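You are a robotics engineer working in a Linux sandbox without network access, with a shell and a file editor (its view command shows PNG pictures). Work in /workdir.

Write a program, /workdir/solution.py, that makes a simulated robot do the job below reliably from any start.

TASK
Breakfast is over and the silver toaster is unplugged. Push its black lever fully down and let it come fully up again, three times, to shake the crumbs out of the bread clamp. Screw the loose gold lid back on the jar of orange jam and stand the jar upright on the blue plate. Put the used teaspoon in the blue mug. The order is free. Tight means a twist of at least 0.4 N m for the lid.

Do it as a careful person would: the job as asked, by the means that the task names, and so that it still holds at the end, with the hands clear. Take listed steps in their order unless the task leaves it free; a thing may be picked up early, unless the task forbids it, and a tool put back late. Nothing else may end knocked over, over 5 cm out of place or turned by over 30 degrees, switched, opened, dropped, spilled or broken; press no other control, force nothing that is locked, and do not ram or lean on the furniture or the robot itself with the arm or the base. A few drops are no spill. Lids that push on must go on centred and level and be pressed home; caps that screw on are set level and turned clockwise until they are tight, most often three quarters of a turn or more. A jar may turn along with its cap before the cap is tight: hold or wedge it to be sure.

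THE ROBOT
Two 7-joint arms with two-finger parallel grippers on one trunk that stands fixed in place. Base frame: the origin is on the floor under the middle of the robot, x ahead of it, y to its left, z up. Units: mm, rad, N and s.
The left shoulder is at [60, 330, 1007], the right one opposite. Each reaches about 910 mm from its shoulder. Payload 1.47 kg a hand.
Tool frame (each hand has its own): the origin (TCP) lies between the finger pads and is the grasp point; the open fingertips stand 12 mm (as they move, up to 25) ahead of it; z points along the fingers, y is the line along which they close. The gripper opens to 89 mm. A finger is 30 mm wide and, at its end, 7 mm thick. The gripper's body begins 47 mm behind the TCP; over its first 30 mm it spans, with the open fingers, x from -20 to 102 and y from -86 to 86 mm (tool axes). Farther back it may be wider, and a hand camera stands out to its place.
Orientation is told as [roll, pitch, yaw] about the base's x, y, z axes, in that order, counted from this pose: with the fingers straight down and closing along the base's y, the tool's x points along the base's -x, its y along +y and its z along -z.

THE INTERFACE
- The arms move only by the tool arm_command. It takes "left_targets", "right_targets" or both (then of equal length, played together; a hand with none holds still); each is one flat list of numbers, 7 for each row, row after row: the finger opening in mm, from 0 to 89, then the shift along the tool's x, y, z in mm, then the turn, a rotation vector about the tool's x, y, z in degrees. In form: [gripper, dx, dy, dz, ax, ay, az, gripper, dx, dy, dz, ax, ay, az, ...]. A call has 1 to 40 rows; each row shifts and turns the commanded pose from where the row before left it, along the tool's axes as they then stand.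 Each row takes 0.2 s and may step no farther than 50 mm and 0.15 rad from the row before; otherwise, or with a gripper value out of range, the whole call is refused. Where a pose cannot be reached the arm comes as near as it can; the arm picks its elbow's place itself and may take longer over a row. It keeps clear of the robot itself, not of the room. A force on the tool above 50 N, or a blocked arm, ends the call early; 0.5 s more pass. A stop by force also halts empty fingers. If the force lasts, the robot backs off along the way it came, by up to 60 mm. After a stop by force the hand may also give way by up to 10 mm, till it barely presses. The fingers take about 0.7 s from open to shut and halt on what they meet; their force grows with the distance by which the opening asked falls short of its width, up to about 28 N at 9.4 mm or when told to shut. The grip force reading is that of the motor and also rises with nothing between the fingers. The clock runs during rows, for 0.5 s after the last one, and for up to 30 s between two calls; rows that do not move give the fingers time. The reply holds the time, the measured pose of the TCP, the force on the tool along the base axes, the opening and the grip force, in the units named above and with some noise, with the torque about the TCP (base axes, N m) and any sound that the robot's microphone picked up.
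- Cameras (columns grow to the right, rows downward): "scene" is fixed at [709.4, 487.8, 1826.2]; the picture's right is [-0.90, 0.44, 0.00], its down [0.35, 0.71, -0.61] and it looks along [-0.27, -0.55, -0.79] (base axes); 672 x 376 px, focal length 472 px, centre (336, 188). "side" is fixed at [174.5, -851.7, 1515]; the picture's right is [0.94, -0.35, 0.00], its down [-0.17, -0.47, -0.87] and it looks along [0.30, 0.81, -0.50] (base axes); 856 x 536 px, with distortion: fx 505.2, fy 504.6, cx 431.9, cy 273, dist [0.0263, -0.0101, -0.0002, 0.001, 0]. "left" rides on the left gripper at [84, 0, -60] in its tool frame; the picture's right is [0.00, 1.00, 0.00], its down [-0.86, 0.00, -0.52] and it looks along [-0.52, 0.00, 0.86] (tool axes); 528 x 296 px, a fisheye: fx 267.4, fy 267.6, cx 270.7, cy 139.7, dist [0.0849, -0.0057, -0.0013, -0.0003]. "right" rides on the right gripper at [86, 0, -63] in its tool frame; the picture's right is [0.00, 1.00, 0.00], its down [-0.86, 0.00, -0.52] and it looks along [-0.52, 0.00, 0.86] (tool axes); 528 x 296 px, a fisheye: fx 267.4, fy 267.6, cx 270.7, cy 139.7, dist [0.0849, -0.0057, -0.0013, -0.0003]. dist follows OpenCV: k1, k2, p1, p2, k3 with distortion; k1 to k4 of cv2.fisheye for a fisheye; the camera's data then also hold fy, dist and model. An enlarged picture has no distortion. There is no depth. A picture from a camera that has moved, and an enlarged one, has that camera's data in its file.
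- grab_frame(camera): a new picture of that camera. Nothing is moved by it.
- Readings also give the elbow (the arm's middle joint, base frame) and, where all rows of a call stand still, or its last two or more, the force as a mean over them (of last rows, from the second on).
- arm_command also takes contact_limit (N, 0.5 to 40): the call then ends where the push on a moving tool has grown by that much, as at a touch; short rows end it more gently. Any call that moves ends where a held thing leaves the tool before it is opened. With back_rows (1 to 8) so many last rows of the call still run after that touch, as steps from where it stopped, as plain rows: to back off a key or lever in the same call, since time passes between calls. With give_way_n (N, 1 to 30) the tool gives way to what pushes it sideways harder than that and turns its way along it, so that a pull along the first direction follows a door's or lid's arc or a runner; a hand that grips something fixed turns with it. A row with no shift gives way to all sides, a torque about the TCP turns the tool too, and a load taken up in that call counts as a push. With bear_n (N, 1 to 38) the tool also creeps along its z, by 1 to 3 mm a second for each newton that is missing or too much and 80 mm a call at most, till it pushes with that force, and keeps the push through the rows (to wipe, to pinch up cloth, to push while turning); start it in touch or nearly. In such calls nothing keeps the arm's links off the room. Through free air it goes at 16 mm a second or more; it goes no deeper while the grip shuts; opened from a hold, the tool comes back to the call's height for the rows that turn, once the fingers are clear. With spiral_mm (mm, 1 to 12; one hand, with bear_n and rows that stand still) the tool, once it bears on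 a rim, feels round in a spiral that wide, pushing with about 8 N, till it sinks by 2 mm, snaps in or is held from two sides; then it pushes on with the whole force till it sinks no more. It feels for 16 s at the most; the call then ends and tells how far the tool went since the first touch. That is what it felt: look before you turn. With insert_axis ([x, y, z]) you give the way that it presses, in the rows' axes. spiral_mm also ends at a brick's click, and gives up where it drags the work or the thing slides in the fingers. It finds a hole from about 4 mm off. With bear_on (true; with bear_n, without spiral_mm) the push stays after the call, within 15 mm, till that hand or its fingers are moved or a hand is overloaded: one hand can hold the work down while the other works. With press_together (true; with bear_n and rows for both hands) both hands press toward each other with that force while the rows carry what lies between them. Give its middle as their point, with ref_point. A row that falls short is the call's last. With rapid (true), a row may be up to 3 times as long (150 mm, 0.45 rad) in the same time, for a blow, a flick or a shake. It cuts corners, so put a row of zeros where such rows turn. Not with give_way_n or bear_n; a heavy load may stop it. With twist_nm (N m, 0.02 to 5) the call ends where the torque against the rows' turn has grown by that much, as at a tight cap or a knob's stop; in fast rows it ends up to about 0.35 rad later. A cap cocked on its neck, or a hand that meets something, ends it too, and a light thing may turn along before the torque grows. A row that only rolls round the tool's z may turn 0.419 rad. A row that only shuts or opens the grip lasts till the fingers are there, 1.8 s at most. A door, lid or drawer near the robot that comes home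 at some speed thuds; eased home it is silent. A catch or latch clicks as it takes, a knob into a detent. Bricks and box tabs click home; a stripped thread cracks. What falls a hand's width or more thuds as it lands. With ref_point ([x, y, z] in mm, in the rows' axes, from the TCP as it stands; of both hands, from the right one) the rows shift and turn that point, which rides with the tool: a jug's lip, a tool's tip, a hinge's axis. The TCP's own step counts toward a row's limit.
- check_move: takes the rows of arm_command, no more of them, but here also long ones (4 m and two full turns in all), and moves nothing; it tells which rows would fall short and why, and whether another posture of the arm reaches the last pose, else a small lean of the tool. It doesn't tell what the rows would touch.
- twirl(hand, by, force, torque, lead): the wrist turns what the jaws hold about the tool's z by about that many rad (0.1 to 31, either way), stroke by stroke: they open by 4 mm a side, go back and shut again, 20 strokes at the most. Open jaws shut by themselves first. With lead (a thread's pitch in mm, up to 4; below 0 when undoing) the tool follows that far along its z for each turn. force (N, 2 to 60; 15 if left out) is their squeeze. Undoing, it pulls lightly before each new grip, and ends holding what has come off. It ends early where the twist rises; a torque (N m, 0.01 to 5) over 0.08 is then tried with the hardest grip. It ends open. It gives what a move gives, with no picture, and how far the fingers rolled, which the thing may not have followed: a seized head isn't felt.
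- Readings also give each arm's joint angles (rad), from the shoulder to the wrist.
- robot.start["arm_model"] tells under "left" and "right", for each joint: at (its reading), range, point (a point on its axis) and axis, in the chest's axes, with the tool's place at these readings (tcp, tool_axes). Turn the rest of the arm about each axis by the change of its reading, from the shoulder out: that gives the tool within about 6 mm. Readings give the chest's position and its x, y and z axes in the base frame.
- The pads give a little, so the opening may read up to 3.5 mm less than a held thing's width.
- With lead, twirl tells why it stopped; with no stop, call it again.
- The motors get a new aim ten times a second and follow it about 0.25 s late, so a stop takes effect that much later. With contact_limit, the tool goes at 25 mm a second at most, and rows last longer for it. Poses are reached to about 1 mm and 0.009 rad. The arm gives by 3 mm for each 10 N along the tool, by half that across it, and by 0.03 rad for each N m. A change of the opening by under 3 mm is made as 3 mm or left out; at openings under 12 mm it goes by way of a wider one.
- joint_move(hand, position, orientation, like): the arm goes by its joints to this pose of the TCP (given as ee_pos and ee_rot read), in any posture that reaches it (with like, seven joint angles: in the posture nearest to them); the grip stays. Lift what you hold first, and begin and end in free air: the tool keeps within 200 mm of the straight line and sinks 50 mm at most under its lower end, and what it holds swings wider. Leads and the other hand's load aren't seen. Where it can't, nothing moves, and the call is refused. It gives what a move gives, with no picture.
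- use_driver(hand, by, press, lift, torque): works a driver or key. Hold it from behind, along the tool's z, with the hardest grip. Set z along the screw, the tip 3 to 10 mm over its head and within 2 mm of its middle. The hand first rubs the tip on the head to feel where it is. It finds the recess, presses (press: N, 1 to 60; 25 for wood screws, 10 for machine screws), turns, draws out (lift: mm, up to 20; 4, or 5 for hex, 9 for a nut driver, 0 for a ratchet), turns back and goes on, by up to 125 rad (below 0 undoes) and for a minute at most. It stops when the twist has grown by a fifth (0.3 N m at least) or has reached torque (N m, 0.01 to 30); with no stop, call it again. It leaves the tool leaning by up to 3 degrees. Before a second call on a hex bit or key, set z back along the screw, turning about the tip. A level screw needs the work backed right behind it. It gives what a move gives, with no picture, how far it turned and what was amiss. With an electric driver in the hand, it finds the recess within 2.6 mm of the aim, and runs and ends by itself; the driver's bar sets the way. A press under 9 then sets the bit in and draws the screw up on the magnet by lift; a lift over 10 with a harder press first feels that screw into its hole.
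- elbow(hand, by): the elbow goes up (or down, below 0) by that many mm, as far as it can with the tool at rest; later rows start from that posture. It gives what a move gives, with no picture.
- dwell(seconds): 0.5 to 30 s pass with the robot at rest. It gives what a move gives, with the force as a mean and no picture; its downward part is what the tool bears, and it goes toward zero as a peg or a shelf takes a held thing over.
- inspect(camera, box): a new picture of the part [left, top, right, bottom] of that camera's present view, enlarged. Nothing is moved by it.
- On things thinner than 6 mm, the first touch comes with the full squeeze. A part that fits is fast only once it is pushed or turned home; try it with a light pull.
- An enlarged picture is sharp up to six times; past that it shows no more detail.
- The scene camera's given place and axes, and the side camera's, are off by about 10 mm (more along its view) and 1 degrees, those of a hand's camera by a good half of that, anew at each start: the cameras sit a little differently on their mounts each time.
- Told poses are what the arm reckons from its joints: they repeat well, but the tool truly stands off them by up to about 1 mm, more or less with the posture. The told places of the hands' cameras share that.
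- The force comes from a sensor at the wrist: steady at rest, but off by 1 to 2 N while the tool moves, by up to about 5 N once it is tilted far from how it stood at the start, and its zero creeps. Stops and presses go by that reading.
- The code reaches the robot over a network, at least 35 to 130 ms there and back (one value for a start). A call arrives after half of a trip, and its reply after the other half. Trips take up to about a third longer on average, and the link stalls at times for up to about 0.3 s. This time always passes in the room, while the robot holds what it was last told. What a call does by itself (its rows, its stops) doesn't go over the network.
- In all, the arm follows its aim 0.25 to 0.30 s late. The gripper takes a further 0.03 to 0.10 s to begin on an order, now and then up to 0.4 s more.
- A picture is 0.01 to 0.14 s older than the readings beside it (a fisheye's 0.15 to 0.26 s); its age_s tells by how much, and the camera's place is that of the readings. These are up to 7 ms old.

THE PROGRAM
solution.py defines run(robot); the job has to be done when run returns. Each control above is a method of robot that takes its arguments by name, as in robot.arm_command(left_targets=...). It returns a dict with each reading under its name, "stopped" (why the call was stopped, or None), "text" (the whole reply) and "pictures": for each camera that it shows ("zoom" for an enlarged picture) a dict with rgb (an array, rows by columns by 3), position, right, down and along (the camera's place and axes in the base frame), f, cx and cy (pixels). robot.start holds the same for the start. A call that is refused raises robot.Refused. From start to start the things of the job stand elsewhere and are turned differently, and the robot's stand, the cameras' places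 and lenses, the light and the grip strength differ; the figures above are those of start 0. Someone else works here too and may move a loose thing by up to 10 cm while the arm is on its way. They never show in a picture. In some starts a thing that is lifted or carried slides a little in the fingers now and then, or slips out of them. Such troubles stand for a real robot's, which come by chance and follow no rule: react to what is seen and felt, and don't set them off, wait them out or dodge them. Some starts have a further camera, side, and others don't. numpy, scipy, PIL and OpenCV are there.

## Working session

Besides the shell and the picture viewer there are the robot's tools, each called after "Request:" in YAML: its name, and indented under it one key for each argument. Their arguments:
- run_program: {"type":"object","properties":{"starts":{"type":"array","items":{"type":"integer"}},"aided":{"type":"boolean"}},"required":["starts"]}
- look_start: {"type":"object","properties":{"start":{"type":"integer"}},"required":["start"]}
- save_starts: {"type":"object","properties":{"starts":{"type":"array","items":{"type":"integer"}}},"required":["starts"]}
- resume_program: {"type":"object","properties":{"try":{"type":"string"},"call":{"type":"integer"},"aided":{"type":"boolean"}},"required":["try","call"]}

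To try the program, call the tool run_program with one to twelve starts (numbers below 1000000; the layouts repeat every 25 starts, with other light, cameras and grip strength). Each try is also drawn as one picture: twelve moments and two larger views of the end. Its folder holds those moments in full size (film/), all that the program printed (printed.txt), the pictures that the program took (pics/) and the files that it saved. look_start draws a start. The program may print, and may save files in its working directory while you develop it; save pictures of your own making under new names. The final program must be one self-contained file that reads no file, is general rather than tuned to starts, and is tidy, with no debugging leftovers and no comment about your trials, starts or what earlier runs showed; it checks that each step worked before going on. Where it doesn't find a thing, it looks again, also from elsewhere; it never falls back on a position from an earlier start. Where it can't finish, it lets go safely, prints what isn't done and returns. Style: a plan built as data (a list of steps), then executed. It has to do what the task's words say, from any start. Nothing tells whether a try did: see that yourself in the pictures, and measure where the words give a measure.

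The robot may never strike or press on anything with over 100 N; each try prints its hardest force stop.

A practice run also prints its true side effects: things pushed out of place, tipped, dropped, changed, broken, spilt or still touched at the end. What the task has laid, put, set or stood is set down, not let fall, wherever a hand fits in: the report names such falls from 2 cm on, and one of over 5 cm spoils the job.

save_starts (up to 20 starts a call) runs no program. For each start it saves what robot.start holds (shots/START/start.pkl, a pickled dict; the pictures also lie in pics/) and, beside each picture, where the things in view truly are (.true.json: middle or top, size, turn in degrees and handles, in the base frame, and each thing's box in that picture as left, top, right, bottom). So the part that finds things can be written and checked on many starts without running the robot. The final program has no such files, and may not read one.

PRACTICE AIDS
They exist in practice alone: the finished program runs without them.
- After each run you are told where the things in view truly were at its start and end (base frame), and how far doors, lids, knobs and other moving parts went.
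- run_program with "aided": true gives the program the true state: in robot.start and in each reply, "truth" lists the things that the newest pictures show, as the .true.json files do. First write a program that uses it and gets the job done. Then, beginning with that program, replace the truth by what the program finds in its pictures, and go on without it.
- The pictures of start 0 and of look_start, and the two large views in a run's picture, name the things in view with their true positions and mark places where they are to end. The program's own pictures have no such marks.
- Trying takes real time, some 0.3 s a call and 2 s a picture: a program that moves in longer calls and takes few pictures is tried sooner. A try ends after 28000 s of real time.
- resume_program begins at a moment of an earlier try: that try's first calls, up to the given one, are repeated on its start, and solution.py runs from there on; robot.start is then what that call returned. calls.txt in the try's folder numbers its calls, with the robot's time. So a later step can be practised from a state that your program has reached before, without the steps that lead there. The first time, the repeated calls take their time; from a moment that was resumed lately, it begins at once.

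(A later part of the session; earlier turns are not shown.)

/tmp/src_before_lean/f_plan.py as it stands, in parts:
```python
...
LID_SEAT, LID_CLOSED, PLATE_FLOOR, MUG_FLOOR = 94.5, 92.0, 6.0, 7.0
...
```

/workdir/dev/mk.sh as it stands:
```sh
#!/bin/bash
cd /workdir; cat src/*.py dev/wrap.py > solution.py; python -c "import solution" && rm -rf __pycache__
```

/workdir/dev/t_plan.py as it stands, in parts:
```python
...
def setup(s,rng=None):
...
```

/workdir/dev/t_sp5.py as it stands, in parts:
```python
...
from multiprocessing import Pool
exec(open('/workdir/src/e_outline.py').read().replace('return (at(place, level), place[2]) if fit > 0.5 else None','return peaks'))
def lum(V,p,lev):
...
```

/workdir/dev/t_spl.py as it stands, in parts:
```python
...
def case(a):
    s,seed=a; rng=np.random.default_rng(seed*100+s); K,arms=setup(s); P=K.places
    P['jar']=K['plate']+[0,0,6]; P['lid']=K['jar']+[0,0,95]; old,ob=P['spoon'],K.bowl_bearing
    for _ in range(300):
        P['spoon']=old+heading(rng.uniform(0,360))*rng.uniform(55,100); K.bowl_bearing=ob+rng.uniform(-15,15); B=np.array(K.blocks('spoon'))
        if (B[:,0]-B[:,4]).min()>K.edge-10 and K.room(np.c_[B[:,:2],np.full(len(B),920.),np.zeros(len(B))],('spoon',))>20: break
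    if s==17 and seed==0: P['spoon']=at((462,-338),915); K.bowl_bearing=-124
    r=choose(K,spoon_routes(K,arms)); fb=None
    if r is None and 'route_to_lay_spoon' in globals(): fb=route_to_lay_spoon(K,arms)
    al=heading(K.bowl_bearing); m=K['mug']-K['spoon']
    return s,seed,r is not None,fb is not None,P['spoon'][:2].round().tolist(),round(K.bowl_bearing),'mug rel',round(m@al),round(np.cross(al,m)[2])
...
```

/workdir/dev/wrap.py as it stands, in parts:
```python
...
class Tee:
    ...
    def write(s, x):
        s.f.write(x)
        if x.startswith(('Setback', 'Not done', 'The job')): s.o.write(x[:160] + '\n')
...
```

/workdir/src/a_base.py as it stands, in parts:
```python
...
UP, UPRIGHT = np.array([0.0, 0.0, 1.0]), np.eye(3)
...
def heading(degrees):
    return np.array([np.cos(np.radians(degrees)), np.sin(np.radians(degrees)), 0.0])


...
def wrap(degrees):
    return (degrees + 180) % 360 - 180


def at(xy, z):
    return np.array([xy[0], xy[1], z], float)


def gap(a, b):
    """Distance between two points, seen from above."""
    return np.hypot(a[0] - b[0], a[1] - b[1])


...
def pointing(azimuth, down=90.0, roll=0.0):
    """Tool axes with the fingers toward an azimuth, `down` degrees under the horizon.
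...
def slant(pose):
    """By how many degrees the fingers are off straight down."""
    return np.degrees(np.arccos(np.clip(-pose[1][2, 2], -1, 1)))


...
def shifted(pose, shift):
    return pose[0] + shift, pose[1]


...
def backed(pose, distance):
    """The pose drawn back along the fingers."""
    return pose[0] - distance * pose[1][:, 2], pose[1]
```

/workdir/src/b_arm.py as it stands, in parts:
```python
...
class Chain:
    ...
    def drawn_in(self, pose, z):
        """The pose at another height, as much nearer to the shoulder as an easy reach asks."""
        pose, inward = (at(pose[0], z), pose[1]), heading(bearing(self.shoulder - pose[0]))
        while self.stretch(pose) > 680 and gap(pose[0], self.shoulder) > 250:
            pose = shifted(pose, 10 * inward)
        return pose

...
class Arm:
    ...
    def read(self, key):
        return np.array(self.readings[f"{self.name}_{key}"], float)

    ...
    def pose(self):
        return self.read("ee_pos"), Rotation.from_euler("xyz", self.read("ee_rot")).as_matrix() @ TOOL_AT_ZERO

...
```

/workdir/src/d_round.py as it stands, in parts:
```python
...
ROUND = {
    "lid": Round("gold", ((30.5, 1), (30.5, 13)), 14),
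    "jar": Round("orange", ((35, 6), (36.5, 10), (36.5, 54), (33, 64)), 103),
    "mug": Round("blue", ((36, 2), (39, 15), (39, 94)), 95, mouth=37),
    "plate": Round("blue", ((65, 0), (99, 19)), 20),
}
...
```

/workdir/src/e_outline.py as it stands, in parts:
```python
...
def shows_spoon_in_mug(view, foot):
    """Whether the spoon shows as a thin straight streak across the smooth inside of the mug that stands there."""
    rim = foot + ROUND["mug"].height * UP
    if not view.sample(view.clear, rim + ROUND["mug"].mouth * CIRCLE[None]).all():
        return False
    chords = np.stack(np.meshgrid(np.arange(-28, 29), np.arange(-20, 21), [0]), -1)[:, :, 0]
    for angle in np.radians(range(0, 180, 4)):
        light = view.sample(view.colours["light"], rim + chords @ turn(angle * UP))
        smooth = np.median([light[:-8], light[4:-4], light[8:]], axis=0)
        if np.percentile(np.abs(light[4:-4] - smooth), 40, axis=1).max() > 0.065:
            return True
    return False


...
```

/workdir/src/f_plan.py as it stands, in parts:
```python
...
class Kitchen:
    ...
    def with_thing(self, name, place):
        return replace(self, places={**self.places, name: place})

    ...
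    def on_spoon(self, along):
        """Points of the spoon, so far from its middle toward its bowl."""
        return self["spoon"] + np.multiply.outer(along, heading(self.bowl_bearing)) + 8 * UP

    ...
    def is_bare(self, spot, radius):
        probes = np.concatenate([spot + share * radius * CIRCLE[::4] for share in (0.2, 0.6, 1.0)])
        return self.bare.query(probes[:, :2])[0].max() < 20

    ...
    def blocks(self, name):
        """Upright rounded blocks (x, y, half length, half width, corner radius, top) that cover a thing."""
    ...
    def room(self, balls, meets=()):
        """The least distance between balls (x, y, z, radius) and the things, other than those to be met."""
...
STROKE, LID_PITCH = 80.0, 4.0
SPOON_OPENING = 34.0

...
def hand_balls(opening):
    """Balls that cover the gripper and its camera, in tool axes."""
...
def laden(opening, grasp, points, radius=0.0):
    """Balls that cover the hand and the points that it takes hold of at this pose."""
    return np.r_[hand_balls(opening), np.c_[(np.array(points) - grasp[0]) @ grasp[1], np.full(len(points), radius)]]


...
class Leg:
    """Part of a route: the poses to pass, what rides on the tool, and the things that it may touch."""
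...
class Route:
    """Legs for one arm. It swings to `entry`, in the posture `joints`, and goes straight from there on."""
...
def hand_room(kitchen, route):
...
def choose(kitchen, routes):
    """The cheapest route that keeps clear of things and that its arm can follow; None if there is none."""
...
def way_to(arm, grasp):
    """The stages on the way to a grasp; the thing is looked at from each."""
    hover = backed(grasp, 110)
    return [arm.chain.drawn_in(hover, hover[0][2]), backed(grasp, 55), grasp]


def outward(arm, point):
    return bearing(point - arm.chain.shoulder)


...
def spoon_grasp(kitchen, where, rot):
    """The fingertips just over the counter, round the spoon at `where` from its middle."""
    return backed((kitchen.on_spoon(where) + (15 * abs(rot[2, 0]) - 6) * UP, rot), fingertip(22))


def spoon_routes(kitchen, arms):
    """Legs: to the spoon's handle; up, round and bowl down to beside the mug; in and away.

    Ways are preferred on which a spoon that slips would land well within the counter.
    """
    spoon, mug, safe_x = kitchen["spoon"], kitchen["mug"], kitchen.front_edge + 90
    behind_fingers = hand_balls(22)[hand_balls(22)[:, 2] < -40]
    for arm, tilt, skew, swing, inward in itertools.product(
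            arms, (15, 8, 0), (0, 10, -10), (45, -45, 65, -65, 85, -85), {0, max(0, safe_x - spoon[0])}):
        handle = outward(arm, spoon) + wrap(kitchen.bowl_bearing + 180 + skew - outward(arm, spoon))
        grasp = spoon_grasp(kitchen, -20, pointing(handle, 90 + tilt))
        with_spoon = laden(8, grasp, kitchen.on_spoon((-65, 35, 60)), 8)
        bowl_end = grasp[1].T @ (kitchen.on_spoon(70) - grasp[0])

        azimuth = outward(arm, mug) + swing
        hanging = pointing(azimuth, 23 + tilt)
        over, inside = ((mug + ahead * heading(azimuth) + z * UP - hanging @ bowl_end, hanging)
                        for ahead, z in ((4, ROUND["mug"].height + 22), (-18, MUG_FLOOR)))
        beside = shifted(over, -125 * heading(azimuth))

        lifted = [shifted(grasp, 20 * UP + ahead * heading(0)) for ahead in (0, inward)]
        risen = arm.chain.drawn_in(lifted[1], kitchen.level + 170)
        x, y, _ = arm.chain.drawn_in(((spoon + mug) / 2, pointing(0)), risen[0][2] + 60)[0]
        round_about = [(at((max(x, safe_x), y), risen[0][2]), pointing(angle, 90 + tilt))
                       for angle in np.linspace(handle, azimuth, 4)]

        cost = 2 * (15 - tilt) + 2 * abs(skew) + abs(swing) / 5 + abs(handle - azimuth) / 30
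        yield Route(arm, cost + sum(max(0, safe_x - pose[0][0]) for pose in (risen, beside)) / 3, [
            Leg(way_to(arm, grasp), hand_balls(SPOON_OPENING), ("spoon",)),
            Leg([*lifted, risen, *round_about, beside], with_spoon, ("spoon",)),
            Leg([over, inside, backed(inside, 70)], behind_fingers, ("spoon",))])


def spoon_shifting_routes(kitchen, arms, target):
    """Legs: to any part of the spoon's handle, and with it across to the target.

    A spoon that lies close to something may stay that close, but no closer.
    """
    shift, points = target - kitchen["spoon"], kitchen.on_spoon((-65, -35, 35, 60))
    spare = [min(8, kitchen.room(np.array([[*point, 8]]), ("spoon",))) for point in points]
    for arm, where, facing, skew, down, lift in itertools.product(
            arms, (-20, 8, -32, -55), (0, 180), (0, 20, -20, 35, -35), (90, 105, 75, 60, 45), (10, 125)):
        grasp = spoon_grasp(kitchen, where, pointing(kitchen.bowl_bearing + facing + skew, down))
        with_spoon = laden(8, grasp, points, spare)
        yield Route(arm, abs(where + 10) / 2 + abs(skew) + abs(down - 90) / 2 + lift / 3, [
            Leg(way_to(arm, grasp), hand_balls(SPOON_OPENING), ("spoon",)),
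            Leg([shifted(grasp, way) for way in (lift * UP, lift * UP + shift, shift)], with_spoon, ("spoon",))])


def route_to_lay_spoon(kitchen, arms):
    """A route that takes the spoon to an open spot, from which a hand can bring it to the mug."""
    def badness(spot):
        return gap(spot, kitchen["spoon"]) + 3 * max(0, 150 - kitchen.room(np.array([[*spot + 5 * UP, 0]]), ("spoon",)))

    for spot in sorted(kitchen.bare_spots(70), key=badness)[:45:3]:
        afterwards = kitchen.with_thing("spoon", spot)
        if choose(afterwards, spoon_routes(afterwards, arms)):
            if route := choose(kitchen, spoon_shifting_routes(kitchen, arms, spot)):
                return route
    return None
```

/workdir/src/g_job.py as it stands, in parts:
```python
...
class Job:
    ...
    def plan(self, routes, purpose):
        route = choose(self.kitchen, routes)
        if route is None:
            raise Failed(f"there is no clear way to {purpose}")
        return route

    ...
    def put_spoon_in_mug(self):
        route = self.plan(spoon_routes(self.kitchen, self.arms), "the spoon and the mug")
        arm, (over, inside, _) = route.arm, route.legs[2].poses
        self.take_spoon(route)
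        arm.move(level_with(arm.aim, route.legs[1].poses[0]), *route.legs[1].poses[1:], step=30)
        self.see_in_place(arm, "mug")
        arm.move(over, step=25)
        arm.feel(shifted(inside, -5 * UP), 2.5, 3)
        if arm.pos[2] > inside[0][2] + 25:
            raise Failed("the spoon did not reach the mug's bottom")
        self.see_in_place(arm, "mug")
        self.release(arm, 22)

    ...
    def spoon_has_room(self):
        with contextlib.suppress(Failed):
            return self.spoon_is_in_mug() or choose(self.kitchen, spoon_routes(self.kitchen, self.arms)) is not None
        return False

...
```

```bash
cd /workdir; cp -r src dev/src_v1; python - <<'EOF'
def sub(p,a,b):
    s=open(p).read(); assert s.count(a)==1,(p,a,s.count(a)); open(p,'w').write(s.replace(a,b))
s=open('src/f_plan.py').read()
a=s.index('def spoon_routes'); b=s.index('def spoon_shifting_routes')
s=s[:a]+'''def spoon_routes(kitchen, arms, low):
    """Legs: to the spoon's handle; round and bowl down to beside the mug; in and away.

    The spoon is turned round either low over a bare spot or high over everything, and well within the counter.
    """
    spoon, mug, safe_x = kitchen["spoon"], kitchen["mug"], kitchen.front_edge + 90
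    behind_fingers = hand_balls(22)[hand_balls(22)[:, 2] < -40]
    for arm, tilt, skew, swing, inward, share in itertools.product(
            arms, (15, 8, 0), (0, 10, -10), (45, -45, 65, -65, 85, -85), {0, max(0, safe_x - spoon[0])}, (0, 0.5)):
        handle = outward(arm, spoon) + wrap(kitchen.bowl_bearing + 180 + skew - outward(arm, spoon))
        grasp = spoon_grasp(kitchen, -20, pointing(handle, 90 + tilt))
        with_spoon = laden(8, grasp, kitchen.on_spoon((-65, 35, 60)), 8)
        bowl_end = grasp[1].T @ (kitchen.on_spoon(70) - grasp[0])

        azimuth = outward(arm, mug) + swing
        hanging = pointing(azimuth, 23 + tilt)
        over, inside = ((mug + ahead * heading(azimuth) + z * UP - hanging @ bowl_end, hanging)
                        for ahead, z in ((4, ROUND["mug"].height + 22), (-18, MUG_FLOOR)))
        beside = shifted(over, -125 * heading(azimuth))

        lifted = [shifted(grasp, 20 * UP + ahead * heading(0)) for ahead in (0, inward)]
        risen = arm.chain.drawn_in(lifted[1], kitchen.level + (55 if low else 170))
        x, y, _ = arm.chain.drawn_in((spoon + share * (mug - spoon), pointing(0)), risen[0][2] + 60)[0]
        pivot = at((max(x, safe_x), y), risen[0][2])
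        if low and not kitchen.is_bare(pivot, 70):
            continue
        round_about = [(pivot, pointing(angle, 90 + tilt)) for angle in np.linspace(handle, azimuth, 4)]

        cost = 2 * (15 - tilt) + 2 * abs(skew) + abs(swing) / 5 + abs(handle - azimuth) / 30 - share
        yield Route(arm, cost + sum(max(0, safe_x - pose[0][0]) for pose in (risen, beside)) / 3, [
            Leg(way_to(arm, grasp), hand_balls(SPOON_OPENING), ("spoon",)),
            Leg([*lifted, risen, *round_about, beside], with_spoon, ("spoon",)),
            Leg([over, inside, backed(inside, 70)], behind_fingers, ("spoon",))])


def route_to_mug(kitchen, arms):
    """A route that takes the spoon into the mug, a low one if there is room; None if there is none."""
    return choose(kitchen, spoon_routes(kitchen, arms, True)) or choose(kitchen, spoon_routes(kitchen, arms, False))


'''+s[b:]
open('src/f_plan.py','w').write(s)
sub('src/f_plan.py','''        afterwards = kitchen.with_thing("spoon", spot)
        if choose(afterwards, spoon_routes(afterwards, arms)):
''','''        if route_to_mug(kitchen.with_thing("spoon", spot), arms):
''')
sub('src/g_job.py','''        route = self.plan(spoon_routes(self.kitchen, self.arms), "the spoon and the mug")
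''','''        route = route_to_mug(self.kitchen, self.arms)
''')
sub('src/g_job.py','''choose(self.kitchen, spoon_routes(self.kitchen, self.arms)) is not None''','''route_to_mug(self.kitchen, self.arms) is not None''')
EOF
cd dev; cat > t_low.py <<'EOF'
from t_plan import *
from multiprocessing import Pool
def case(a):
    s,seed=a; rng=np.random.default_rng(seed*100+s); K,arms=setup(s); P=K.places
    P['jar']=K['plate']+[0,0,6]; P['lid']=K['jar']+[0,0,95]; old,ob=P['spoon'],K.bowl_bearing
    for _ in range(300 if seed else 0):
        P['spoon']=old+heading(rng.uniform(0,360))*rng.uniform(55,100); K.bowl_bearing=ob+rng.uniform(-15,15); B=np.array(K.blocks('spoon'))
        if (B[:,0]-B[:,4]).min()>K.edge-10 and K.room(np.c_[B[:,:2],np.full(len(B),920.),np.zeros(len(B))],('spoon',))>20: break
    pts=np.array([(x,y) for x in np.arange(K.edge+5,900,10) for y in np.arange(-550,330,10.)])
    keep=[K.room(np.array([[*p,920,0]]),('spoon',))>0 and gap(p,P['lever']+[-28,195,0])>100 for p in pts]; K.bare=cKDTree(pts[keep])
    o=f'{s} {seed} {P["spoon"][:2].round()} mug {P["mug"][:2].round()}'
    for low in (True,False):
        t=time.time(); r=choose(K,spoon_routes(K,arms,low))
        o+=' | '+('NONE' if r is None else f"{r.arm.name[0]} c{r.cost:.0f} tilt{slant(r.legs[0].poses[-1]):.0f} rm{hand_room(K,r):.0f} piv{r.legs[1].poses[3][0][:2].round()}")+f' {time.time()-t:.1f}s'
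    return o
if __name__=='__main__':
    for r in Pool(2).imap(case,[(s,k) for k in range(int(sys.argv[1])) for s in range(25)]): print(r,flush=True)
EOF
python t_low.py 2
```

```text
0 0 [ 430. -412.] mug [ 713. -156.] | r c11 tilt15 rm22 piv[ 572. -284.] 1.7s | r c11 tilt15 rm22 piv[ 572. -284.] 1.6s
1 0 [536. -97.] mug [ 617. -400.] | r c11 tilt15 rm22 piv[ 576. -248.] 1.2s | r c11 tilt15 rm22 piv[ 576. -248.] 1.2s
2 0 [ 462. -287.] mug [ 466. -477.] | r c25 tilt8 rm15 piv[ 462. -287.] 1.0s | r c24 tilt8 rm15 piv[ 464. -382.] 1.1s
3 0 [ 682. -100.] mug [ 472. -186.] | r c33 tilt15 rm22 piv[ 635. -117.] 1.1s | r c33 tilt15 rm22 piv[ 568. -146.] 1.2s
4 0 [ 468. -240.] mug [ 738. -223.] | r c9 tilt15 rm22 piv[ 468. -240.] 0.8s | r c9 tilt15 rm22 piv[ 593. -233.] 0.7s
5 0 [411. -63.] mug [ 733. -250.] | r c15 tilt15 rm22 piv[ 572. -156.] 1.5s | r c15 tilt15 rm22 piv[ 572. -156.] 1.5s
6 0 [ 419. -210.] mug [ 561. -340.] | r c35 tilt15 rm16 piv[ 475. -210.] 2.0s | r c28 tilt15 rm22 piv[ 490. -275.] 2.2s
7 0 [ 446. -305.] mug [ 579. -367.] | r c45 tilt0 rm7 piv[ 475. -305.] 1.1s | r c14 tilt15 rm11 piv[ 512. -336.] 1.9s
8 0 [ 600. -375.] mug [ 629. -209.] | r c10 tilt15 rm18 piv[ 600. -375.] 0.6s | r c10 tilt15 rm22 piv[ 595. -293.] 1.0s
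9 0 [ 386. -181.] mug [ 572. -248.] | r c14 tilt15 rm22 piv[ 425. -181.] 2.5s | r c14 tilt15 rm22 piv[ 479. -214.] 2.5s
10 0 [ 700. -189.] mug [ 608. -378.] | r c39 tilt0 rm12 piv[ 651. -200.] 0.6s | r c39 tilt0 rm12 piv[ 594. -288.] 0.5s
11 0 [ 614. -160.] mug [ 756. -186.] | r c25 tilt8 rm8 piv[ 614. -160.] 0.7s | r c11 tilt15 rm22 piv[ 576. -172.] 0.7s
12 0 [ 453. -191.] mug [ 531. -317.] | r c33 tilt15 rm9 piv[ 475. -191.] 1.0s | r c33 tilt15 rm9 piv[ 492. -254.] 2.0s
13 0 [ 563. -323.] mug [ 473. -173.] | r c22 tilt15 rm22 piv[ 563. -323.] 1.0s | r c22 tilt15 rm22 piv[ 518. -248.] 1.1s
14 0 [ 508. -203.] mug [ 490. -461.] | r c17 tilt15 rm22 piv[ 508. -203.] 1.1s | r c16 tilt15 rm22 piv[ 499. -332.] 1.2s
15 0 [ 457. -202.] mug [ 675. -337.] | r c10 tilt15 rm22 piv[ 475. -202.] 1.7s | r c10 tilt15 rm22 piv[ 566. -270.] 1.7s
16 0 [ 439. -205.] mug [ 557. -353.] | r c23 tilt15 rm22 piv[ 475. -205.] 2.0s | r c16 tilt15 rm22 piv[ 498. -279.] 2.0s
17 0 [ 512. -392.] mug [ 440. -239.] | r c32 tilt15 rm22 piv[ 512. -392.] 0.6s | r c24 tilt15 rm22 piv[ 476. -316.] 1.0s
18 0 [ 435. -170.] mug [711.   7.] | r c10 tilt15 rm22 piv[ 475. -170.] 1.7s | r c10 tilt15 rm22 piv[ 475. -170.] 1.7s
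19 0 [ 516. -101.] mug [ 555. -370.] | r c13 tilt15 rm22 piv[ 516. -101.] 1.1s | r c10 tilt15 rm22 piv[ 536. -236.] 1.1s
20 0 [409. -20.] mug [ 437. -393.] | r c32 tilt15 rm22 piv[ 475. -206.] 2.4s | r c34 tilt15 rm22 piv[ 475. -206.] 2.4s
21 0 [ 619. -113.] mug [ 487. -144.] | r c18 tilt15 rm9 piv[ 619. -113.] 0.6s | r c18 tilt15 rm9 piv[ 553. -128.] 1.1s
22 0 [ 514. -154.] mug [ 765. -291.] | r c11 tilt15 rm22 piv[ 514. -154.] 0.7s | r c10 tilt15 rm22 piv[ 590. -232.] 0.8s
23 0 [ 558. -221.] mug [ 754. -155.] | r c10 tilt15 rm22 piv[ 558. -221.] 0.6s | r c10 tilt15 rm22 piv[ 588. -204.] 0.6s
24 0 [ 418. -139.] mug [ 498. -331.] | r c21 tilt15 rm22 piv[ 425. -139.] 2.2s | r c17 tilt15 rm22 piv[ 458. -235.] 2.1s
0 1 [ 472. -482.] mug [ 713. -156.] | r c10 tilt15 rm22 piv[ 592. -319.] 1.4s | r c10 tilt15 rm22 piv[ 592. -319.] 1.4s
1 1 [ 603. -122.] mug [ 617. -400.] | r c12 tilt15 rm22 piv[ 603. -122.] 1.1s | r c15 tilt15 rm22 piv[ 600. -262.] 1.2s
2 1 [ 506. -218.] mug [ 466. -477.] | r c10 tilt15 rm22 piv[ 506. -218.] 1.1s | r c10 tilt15 rm22 piv[ 486. -348.] 1.1s
3 1 [657. -40.] mug [ 472. -186.] | r c34 tilt15 rm22 piv[612. -62.] 1.1s | r c33 tilt15 rm22 piv[ 555. -117.] 1.2s
4 1 [ 514. -313.] mug [ 738. -223.] | r c9 tilt15 rm22 piv[ 514. -313.] 0.8s | r c9 tilt15 rm22 piv[ 596. -271.] 0.8s
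5 1 [ 470. -116.] mug [ 733. -250.] | r c15 tilt15 rm22 piv[ 475. -116.] 1.5s | r c15 tilt15 rm22 piv[ 582. -188.] 1.4s
6 1 [ 475. -216.] mug [ 561. -340.] | r c64 tilt0 rm9 piv[ 475. -216.] 0.6s | r c63 tilt0 rm9 piv[ 518. -278.] 1.0s
7 1 [ 439. -382.] mug [ 579. -367.] | r c49 tilt0 rm7 piv[ 475. -382.] 1.1s | r c18 tilt15 rm22 piv[ 509. -374.] 1.9s
8 1 [ 652. -441.] mug [ 629. -209.] | r c25 tilt8 rm13 piv[ 652. -441.] 0.9s | r c40 tilt0 rm12 piv[ 600. -325.] 0.8s
9 1 [ 431. -118.] mug [ 572. -248.] | r c12 tilt15 rm22 piv[ 431. -118.] 1.3s | r c12 tilt15 rm22 piv[ 502. -183.] 1.3s
10 1 [ 771. -222.] mug [ 608. -378.] | NONE 0.3s | NONE 0.3s
11 1 [ 565. -235.] mug [ 756. -186.] | r c11 tilt15 rm22 piv[ 565. -235.] 0.7s | r c10 tilt15 rm22 piv[ 592. -224.] 0.7s
12 1 [ 522. -129.] mug [ 531. -317.] | r c14 tilt15 rm22 piv[ 522. -129.] 1.0s | r c14 tilt15 rm22 piv[ 527. -223.] 1.1s
13 1 [ 619. -296.] mug [ 473. -173.] | r c22 tilt15 rm22 piv[ 619. -296.] 1.1s | r c22 tilt15 rm22 piv[ 546. -235.] 1.1s
14 1 [ 499. -264.] mug [ 490. -461.] | r c17 tilt15 rm22 piv[ 499. -264.] 1.2s | r c16 tilt15 rm22 piv[ 495. -362.] 1.2s
15 1 [ 481. -252.] mug [ 675. -337.] | r c10 tilt15 rm22 piv[ 481. -252.] 0.9s | r c10 tilt15 rm22 piv[ 578. -294.] 0.9s
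16 1 [ 483. -122.] mug [ 557. -353.] | r c11 tilt15 rm22 piv[ 483. -122.] 1.1s | r c11 tilt15 rm22 piv[ 520. -237.] 1.1s
17 1 [ 556. -436.] mug [ 440. -239.] | r c25 tilt15 rm22 piv[ 556. -436.] 1.0s | r c24 tilt15 rm22 piv[ 498. -337.] 1.1s
18 1 [ 523. -211.] mug [711.   7.] | r c10 tilt15 rm22 piv[ 523. -211.] 0.5s | r c10 tilt15 rm22 piv[ 523. -211.] 0.6s
19 1 [ 601. -125.] mug [ 555. -370.] | r c14 tilt15 rm22 piv[ 601. -125.] 1.1s | r c10 tilt15 rm22 piv[ 578. -247.] 1.1s
20 1 [444. -66.] mug [ 437. -393.] | r c33 tilt15 rm22 piv[475. -66.] 2.4s | r c32 tilt15 rm22 piv[ 475. -229.] 2.3s
21 1 [ 573. -164.] mug [ 487. -144.] | NONE 0.5s | NONE 1.1s
22 1 [ 543. -210.] mug [ 765. -291.] | r c11 tilt15 rm22 piv[ 543. -210.] 0.8s | r c10 tilt15 rm22 piv[ 594. -258.] 0.7s
23 1 [ 534. -273.] mug [ 754. -155.] | r c10 tilt15 rm22 piv[ 534. -273.] 0.6s | r c9 tilt15 rm22 piv[ 585. -226.] 0.6s
24 1 [ 438. -227.] mug [ 498. -331.] | l c28 tilt8 rm16 piv[ 425. -179.] 0.8s | r c15 tilt15 rm22 piv[ 468. -279.] 1.3s
```

```bash
cd /workdir; cp dev/src_v1/*.py src/; python - <<'EOF'
def sub(p,a,b):
    s=open(p).read(); assert s.count(a)==1,(p,a,s.count(a)); open(p,'w').write(s.replace(a,b))
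s=open('src/f_plan.py').read()
a=s.index('def spoon_routes'); b=s.index('def spoon_shifting_routes')
s=s[:a]+'''def spoon_routes(kitchen, arms):
    """Legs: to the spoon's handle; round and bowl down to beside the mug; in and away.

    The spoon is turned round where it lay or halfway to the mug: well within the counter, and low if that is bare.
    """
    spoon, mug, safe_x = kitchen["spoon"], kitchen["mug"], kitchen.front_edge + 90
    behind_fingers = hand_balls(22)[hand_balls(22)[:, 2] < -40]
    for arm, tilt, skew, swing, inward, (share, height) in itertools.product(
            arms, (15, 8, 0), (0, 10, -10), (45, -45, 65, -65, 85, -85), {0, max(0, safe_x - spoon[0])},
            ((0.5, LOW_CARRY), (0, LOW_CARRY), (0.5, HIGH_CARRY))):
        handle = outward(arm, spoon) + wrap(kitchen.bowl_bearing + 180 + skew - outward(arm, spoon))
        grasp = spoon_grasp(kitchen, -20, pointing(handle, 90 + tilt))
        with_spoon = laden(8, grasp, kitchen.on_spoon((-65, 35, 60)), 8)
        bowl_end = grasp[1].T @ (kitchen.on_spoon(70) - grasp[0])

        azimuth = outward(arm, mug) + swing
        hanging = pointing(azimuth, 23 + tilt)
        over, inside = ((mug + ahead * heading(azimuth) + z * UP - hanging @ bowl_end, hanging)
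                        for ahead, z in ((4, ROUND["mug"].height + 22), (-18, MUG_FLOOR)))
        beside = shifted(over, -125 * heading(azimuth))

        lifted = [shifted(grasp, 20 * UP + ahead * heading(0)) for ahead in (0, inward)]
        risen = arm.chain.drawn_in(lifted[1], kitchen.level + height)
        x, y, _ = arm.chain.drawn_in((spoon + share * (mug - spoon), pointing(0)), risen[0][2] + 60)[0]
        pivot = at((max(x, safe_x), y), risen[0][2])
        if height == LOW_CARRY and not kitchen.is_bare(pivot, 70):
            continue
        round_about = [(pivot, pointing(angle, 90 + tilt)) for angle in np.linspace(handle, azimuth, 4)]

        cost = 2 * (15 - tilt) + 2 * abs(skew) + abs(swing) / 5 + abs(handle - azimuth) / 30 + height / 7
        yield Route(arm, cost + sum(max(0, safe_x - pose[0][0]) for pose in (risen, beside)) / 3, [
            Leg(way_to(arm, grasp), hand_balls(SPOON_OPENING), ("spoon",)),
            Leg([*lifted, risen, *round_about, beside], with_spoon, ("spoon",)),
            Leg([over, inside, backed(inside, 70)], behind_fingers, ("spoon",))])


'''+s[b:]
open('src/f_plan.py','w').write(s)
sub('src/f_plan.py','SPOON_OPENING = 34.0','SPOON_OPENING, LOW_CARRY, HIGH_CARRY = 34.0, 55.0, 170.0')
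sub('src/f_plan.py','[:60]:','[:120]:')
sub('src/e_outline.py','np.arange(-20, 21)','np.arange(-26, 27)')
sub('src/e_outline.py','> 0.065','> 0.07')
EOF
cd dev; python - <<'EOF'
s=open('t_low.py').read()
s=s.replace("for low in (True,False):","for low in (1,):").replace("spoon_routes(K,arms,low)","spoon_routes(K,arms)").replace("[0][:2].round()}\")","[0].round()}\")")
open('t_low.py','w').write(s)
EOF
python t_low.py 2 | awk '{c[$0 ~ /NONE/ ? "none" : ($0 ~ /1085/ ? "high":"low")]++; if ($0 ~ /NONE|1085|rm[0-9] /) print} END{for(k in c) print k,c[k]}'; python t_spl.py 4
```

```text
6 0 [ 419. -210.] mug [ 561. -340.] | r c52 tilt15 rm22 piv[ 490. -275. 1085.] 2.0s
7 0 [ 446. -305.] mug [ 579. -367.] | r c38 tilt15 rm11 piv[ 512. -336. 1085.] 1.4s
11 0 [ 614. -160.] mug [ 756. -186.] | r c35 tilt15 rm22 piv[ 588. -197. 1085.] 0.7s
12 0 [ 453. -191.] mug [ 531. -317.] | r c41 tilt15 rm9 piv[ 475. -191.  970.] 1.3s
21 0 [ 619. -113.] mug [ 487. -144.] | r c26 tilt15 rm9 piv[ 619. -113.  970.] 0.7s
6 1 [ 475. -216.] mug [ 561. -340.] | r c72 tilt0 rm9 piv[ 475. -216.  970.] 0.7s
7 1 [ 439. -382.] mug [ 579. -367.] | r c43 tilt15 rm22 piv[ 509. -374. 1085.] 1.4s
10 1 [ 771. -222.] mug [ 608. -378.] | NONE 0.2s
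21 1 [ 573. -164.] mug [ 487. -144.] | NONE 0.7s
24 1 [ 438. -227.] mug [ 498. -331.] | r c40 tilt15 rm22 piv[ 468. -279. 1085.] 0.9s
none 2
high 5
low 43
100 direct 88 fallback 12
```

```bash
cd /workdir; dev/mk.sh; cat dev/only_spoon.py >> solution.py; tail -3 solution.py
```

```text
    finally: pickle.dump(SHOTS, open('shots.pkl', 'wb'))

del PLAN[:4]
```

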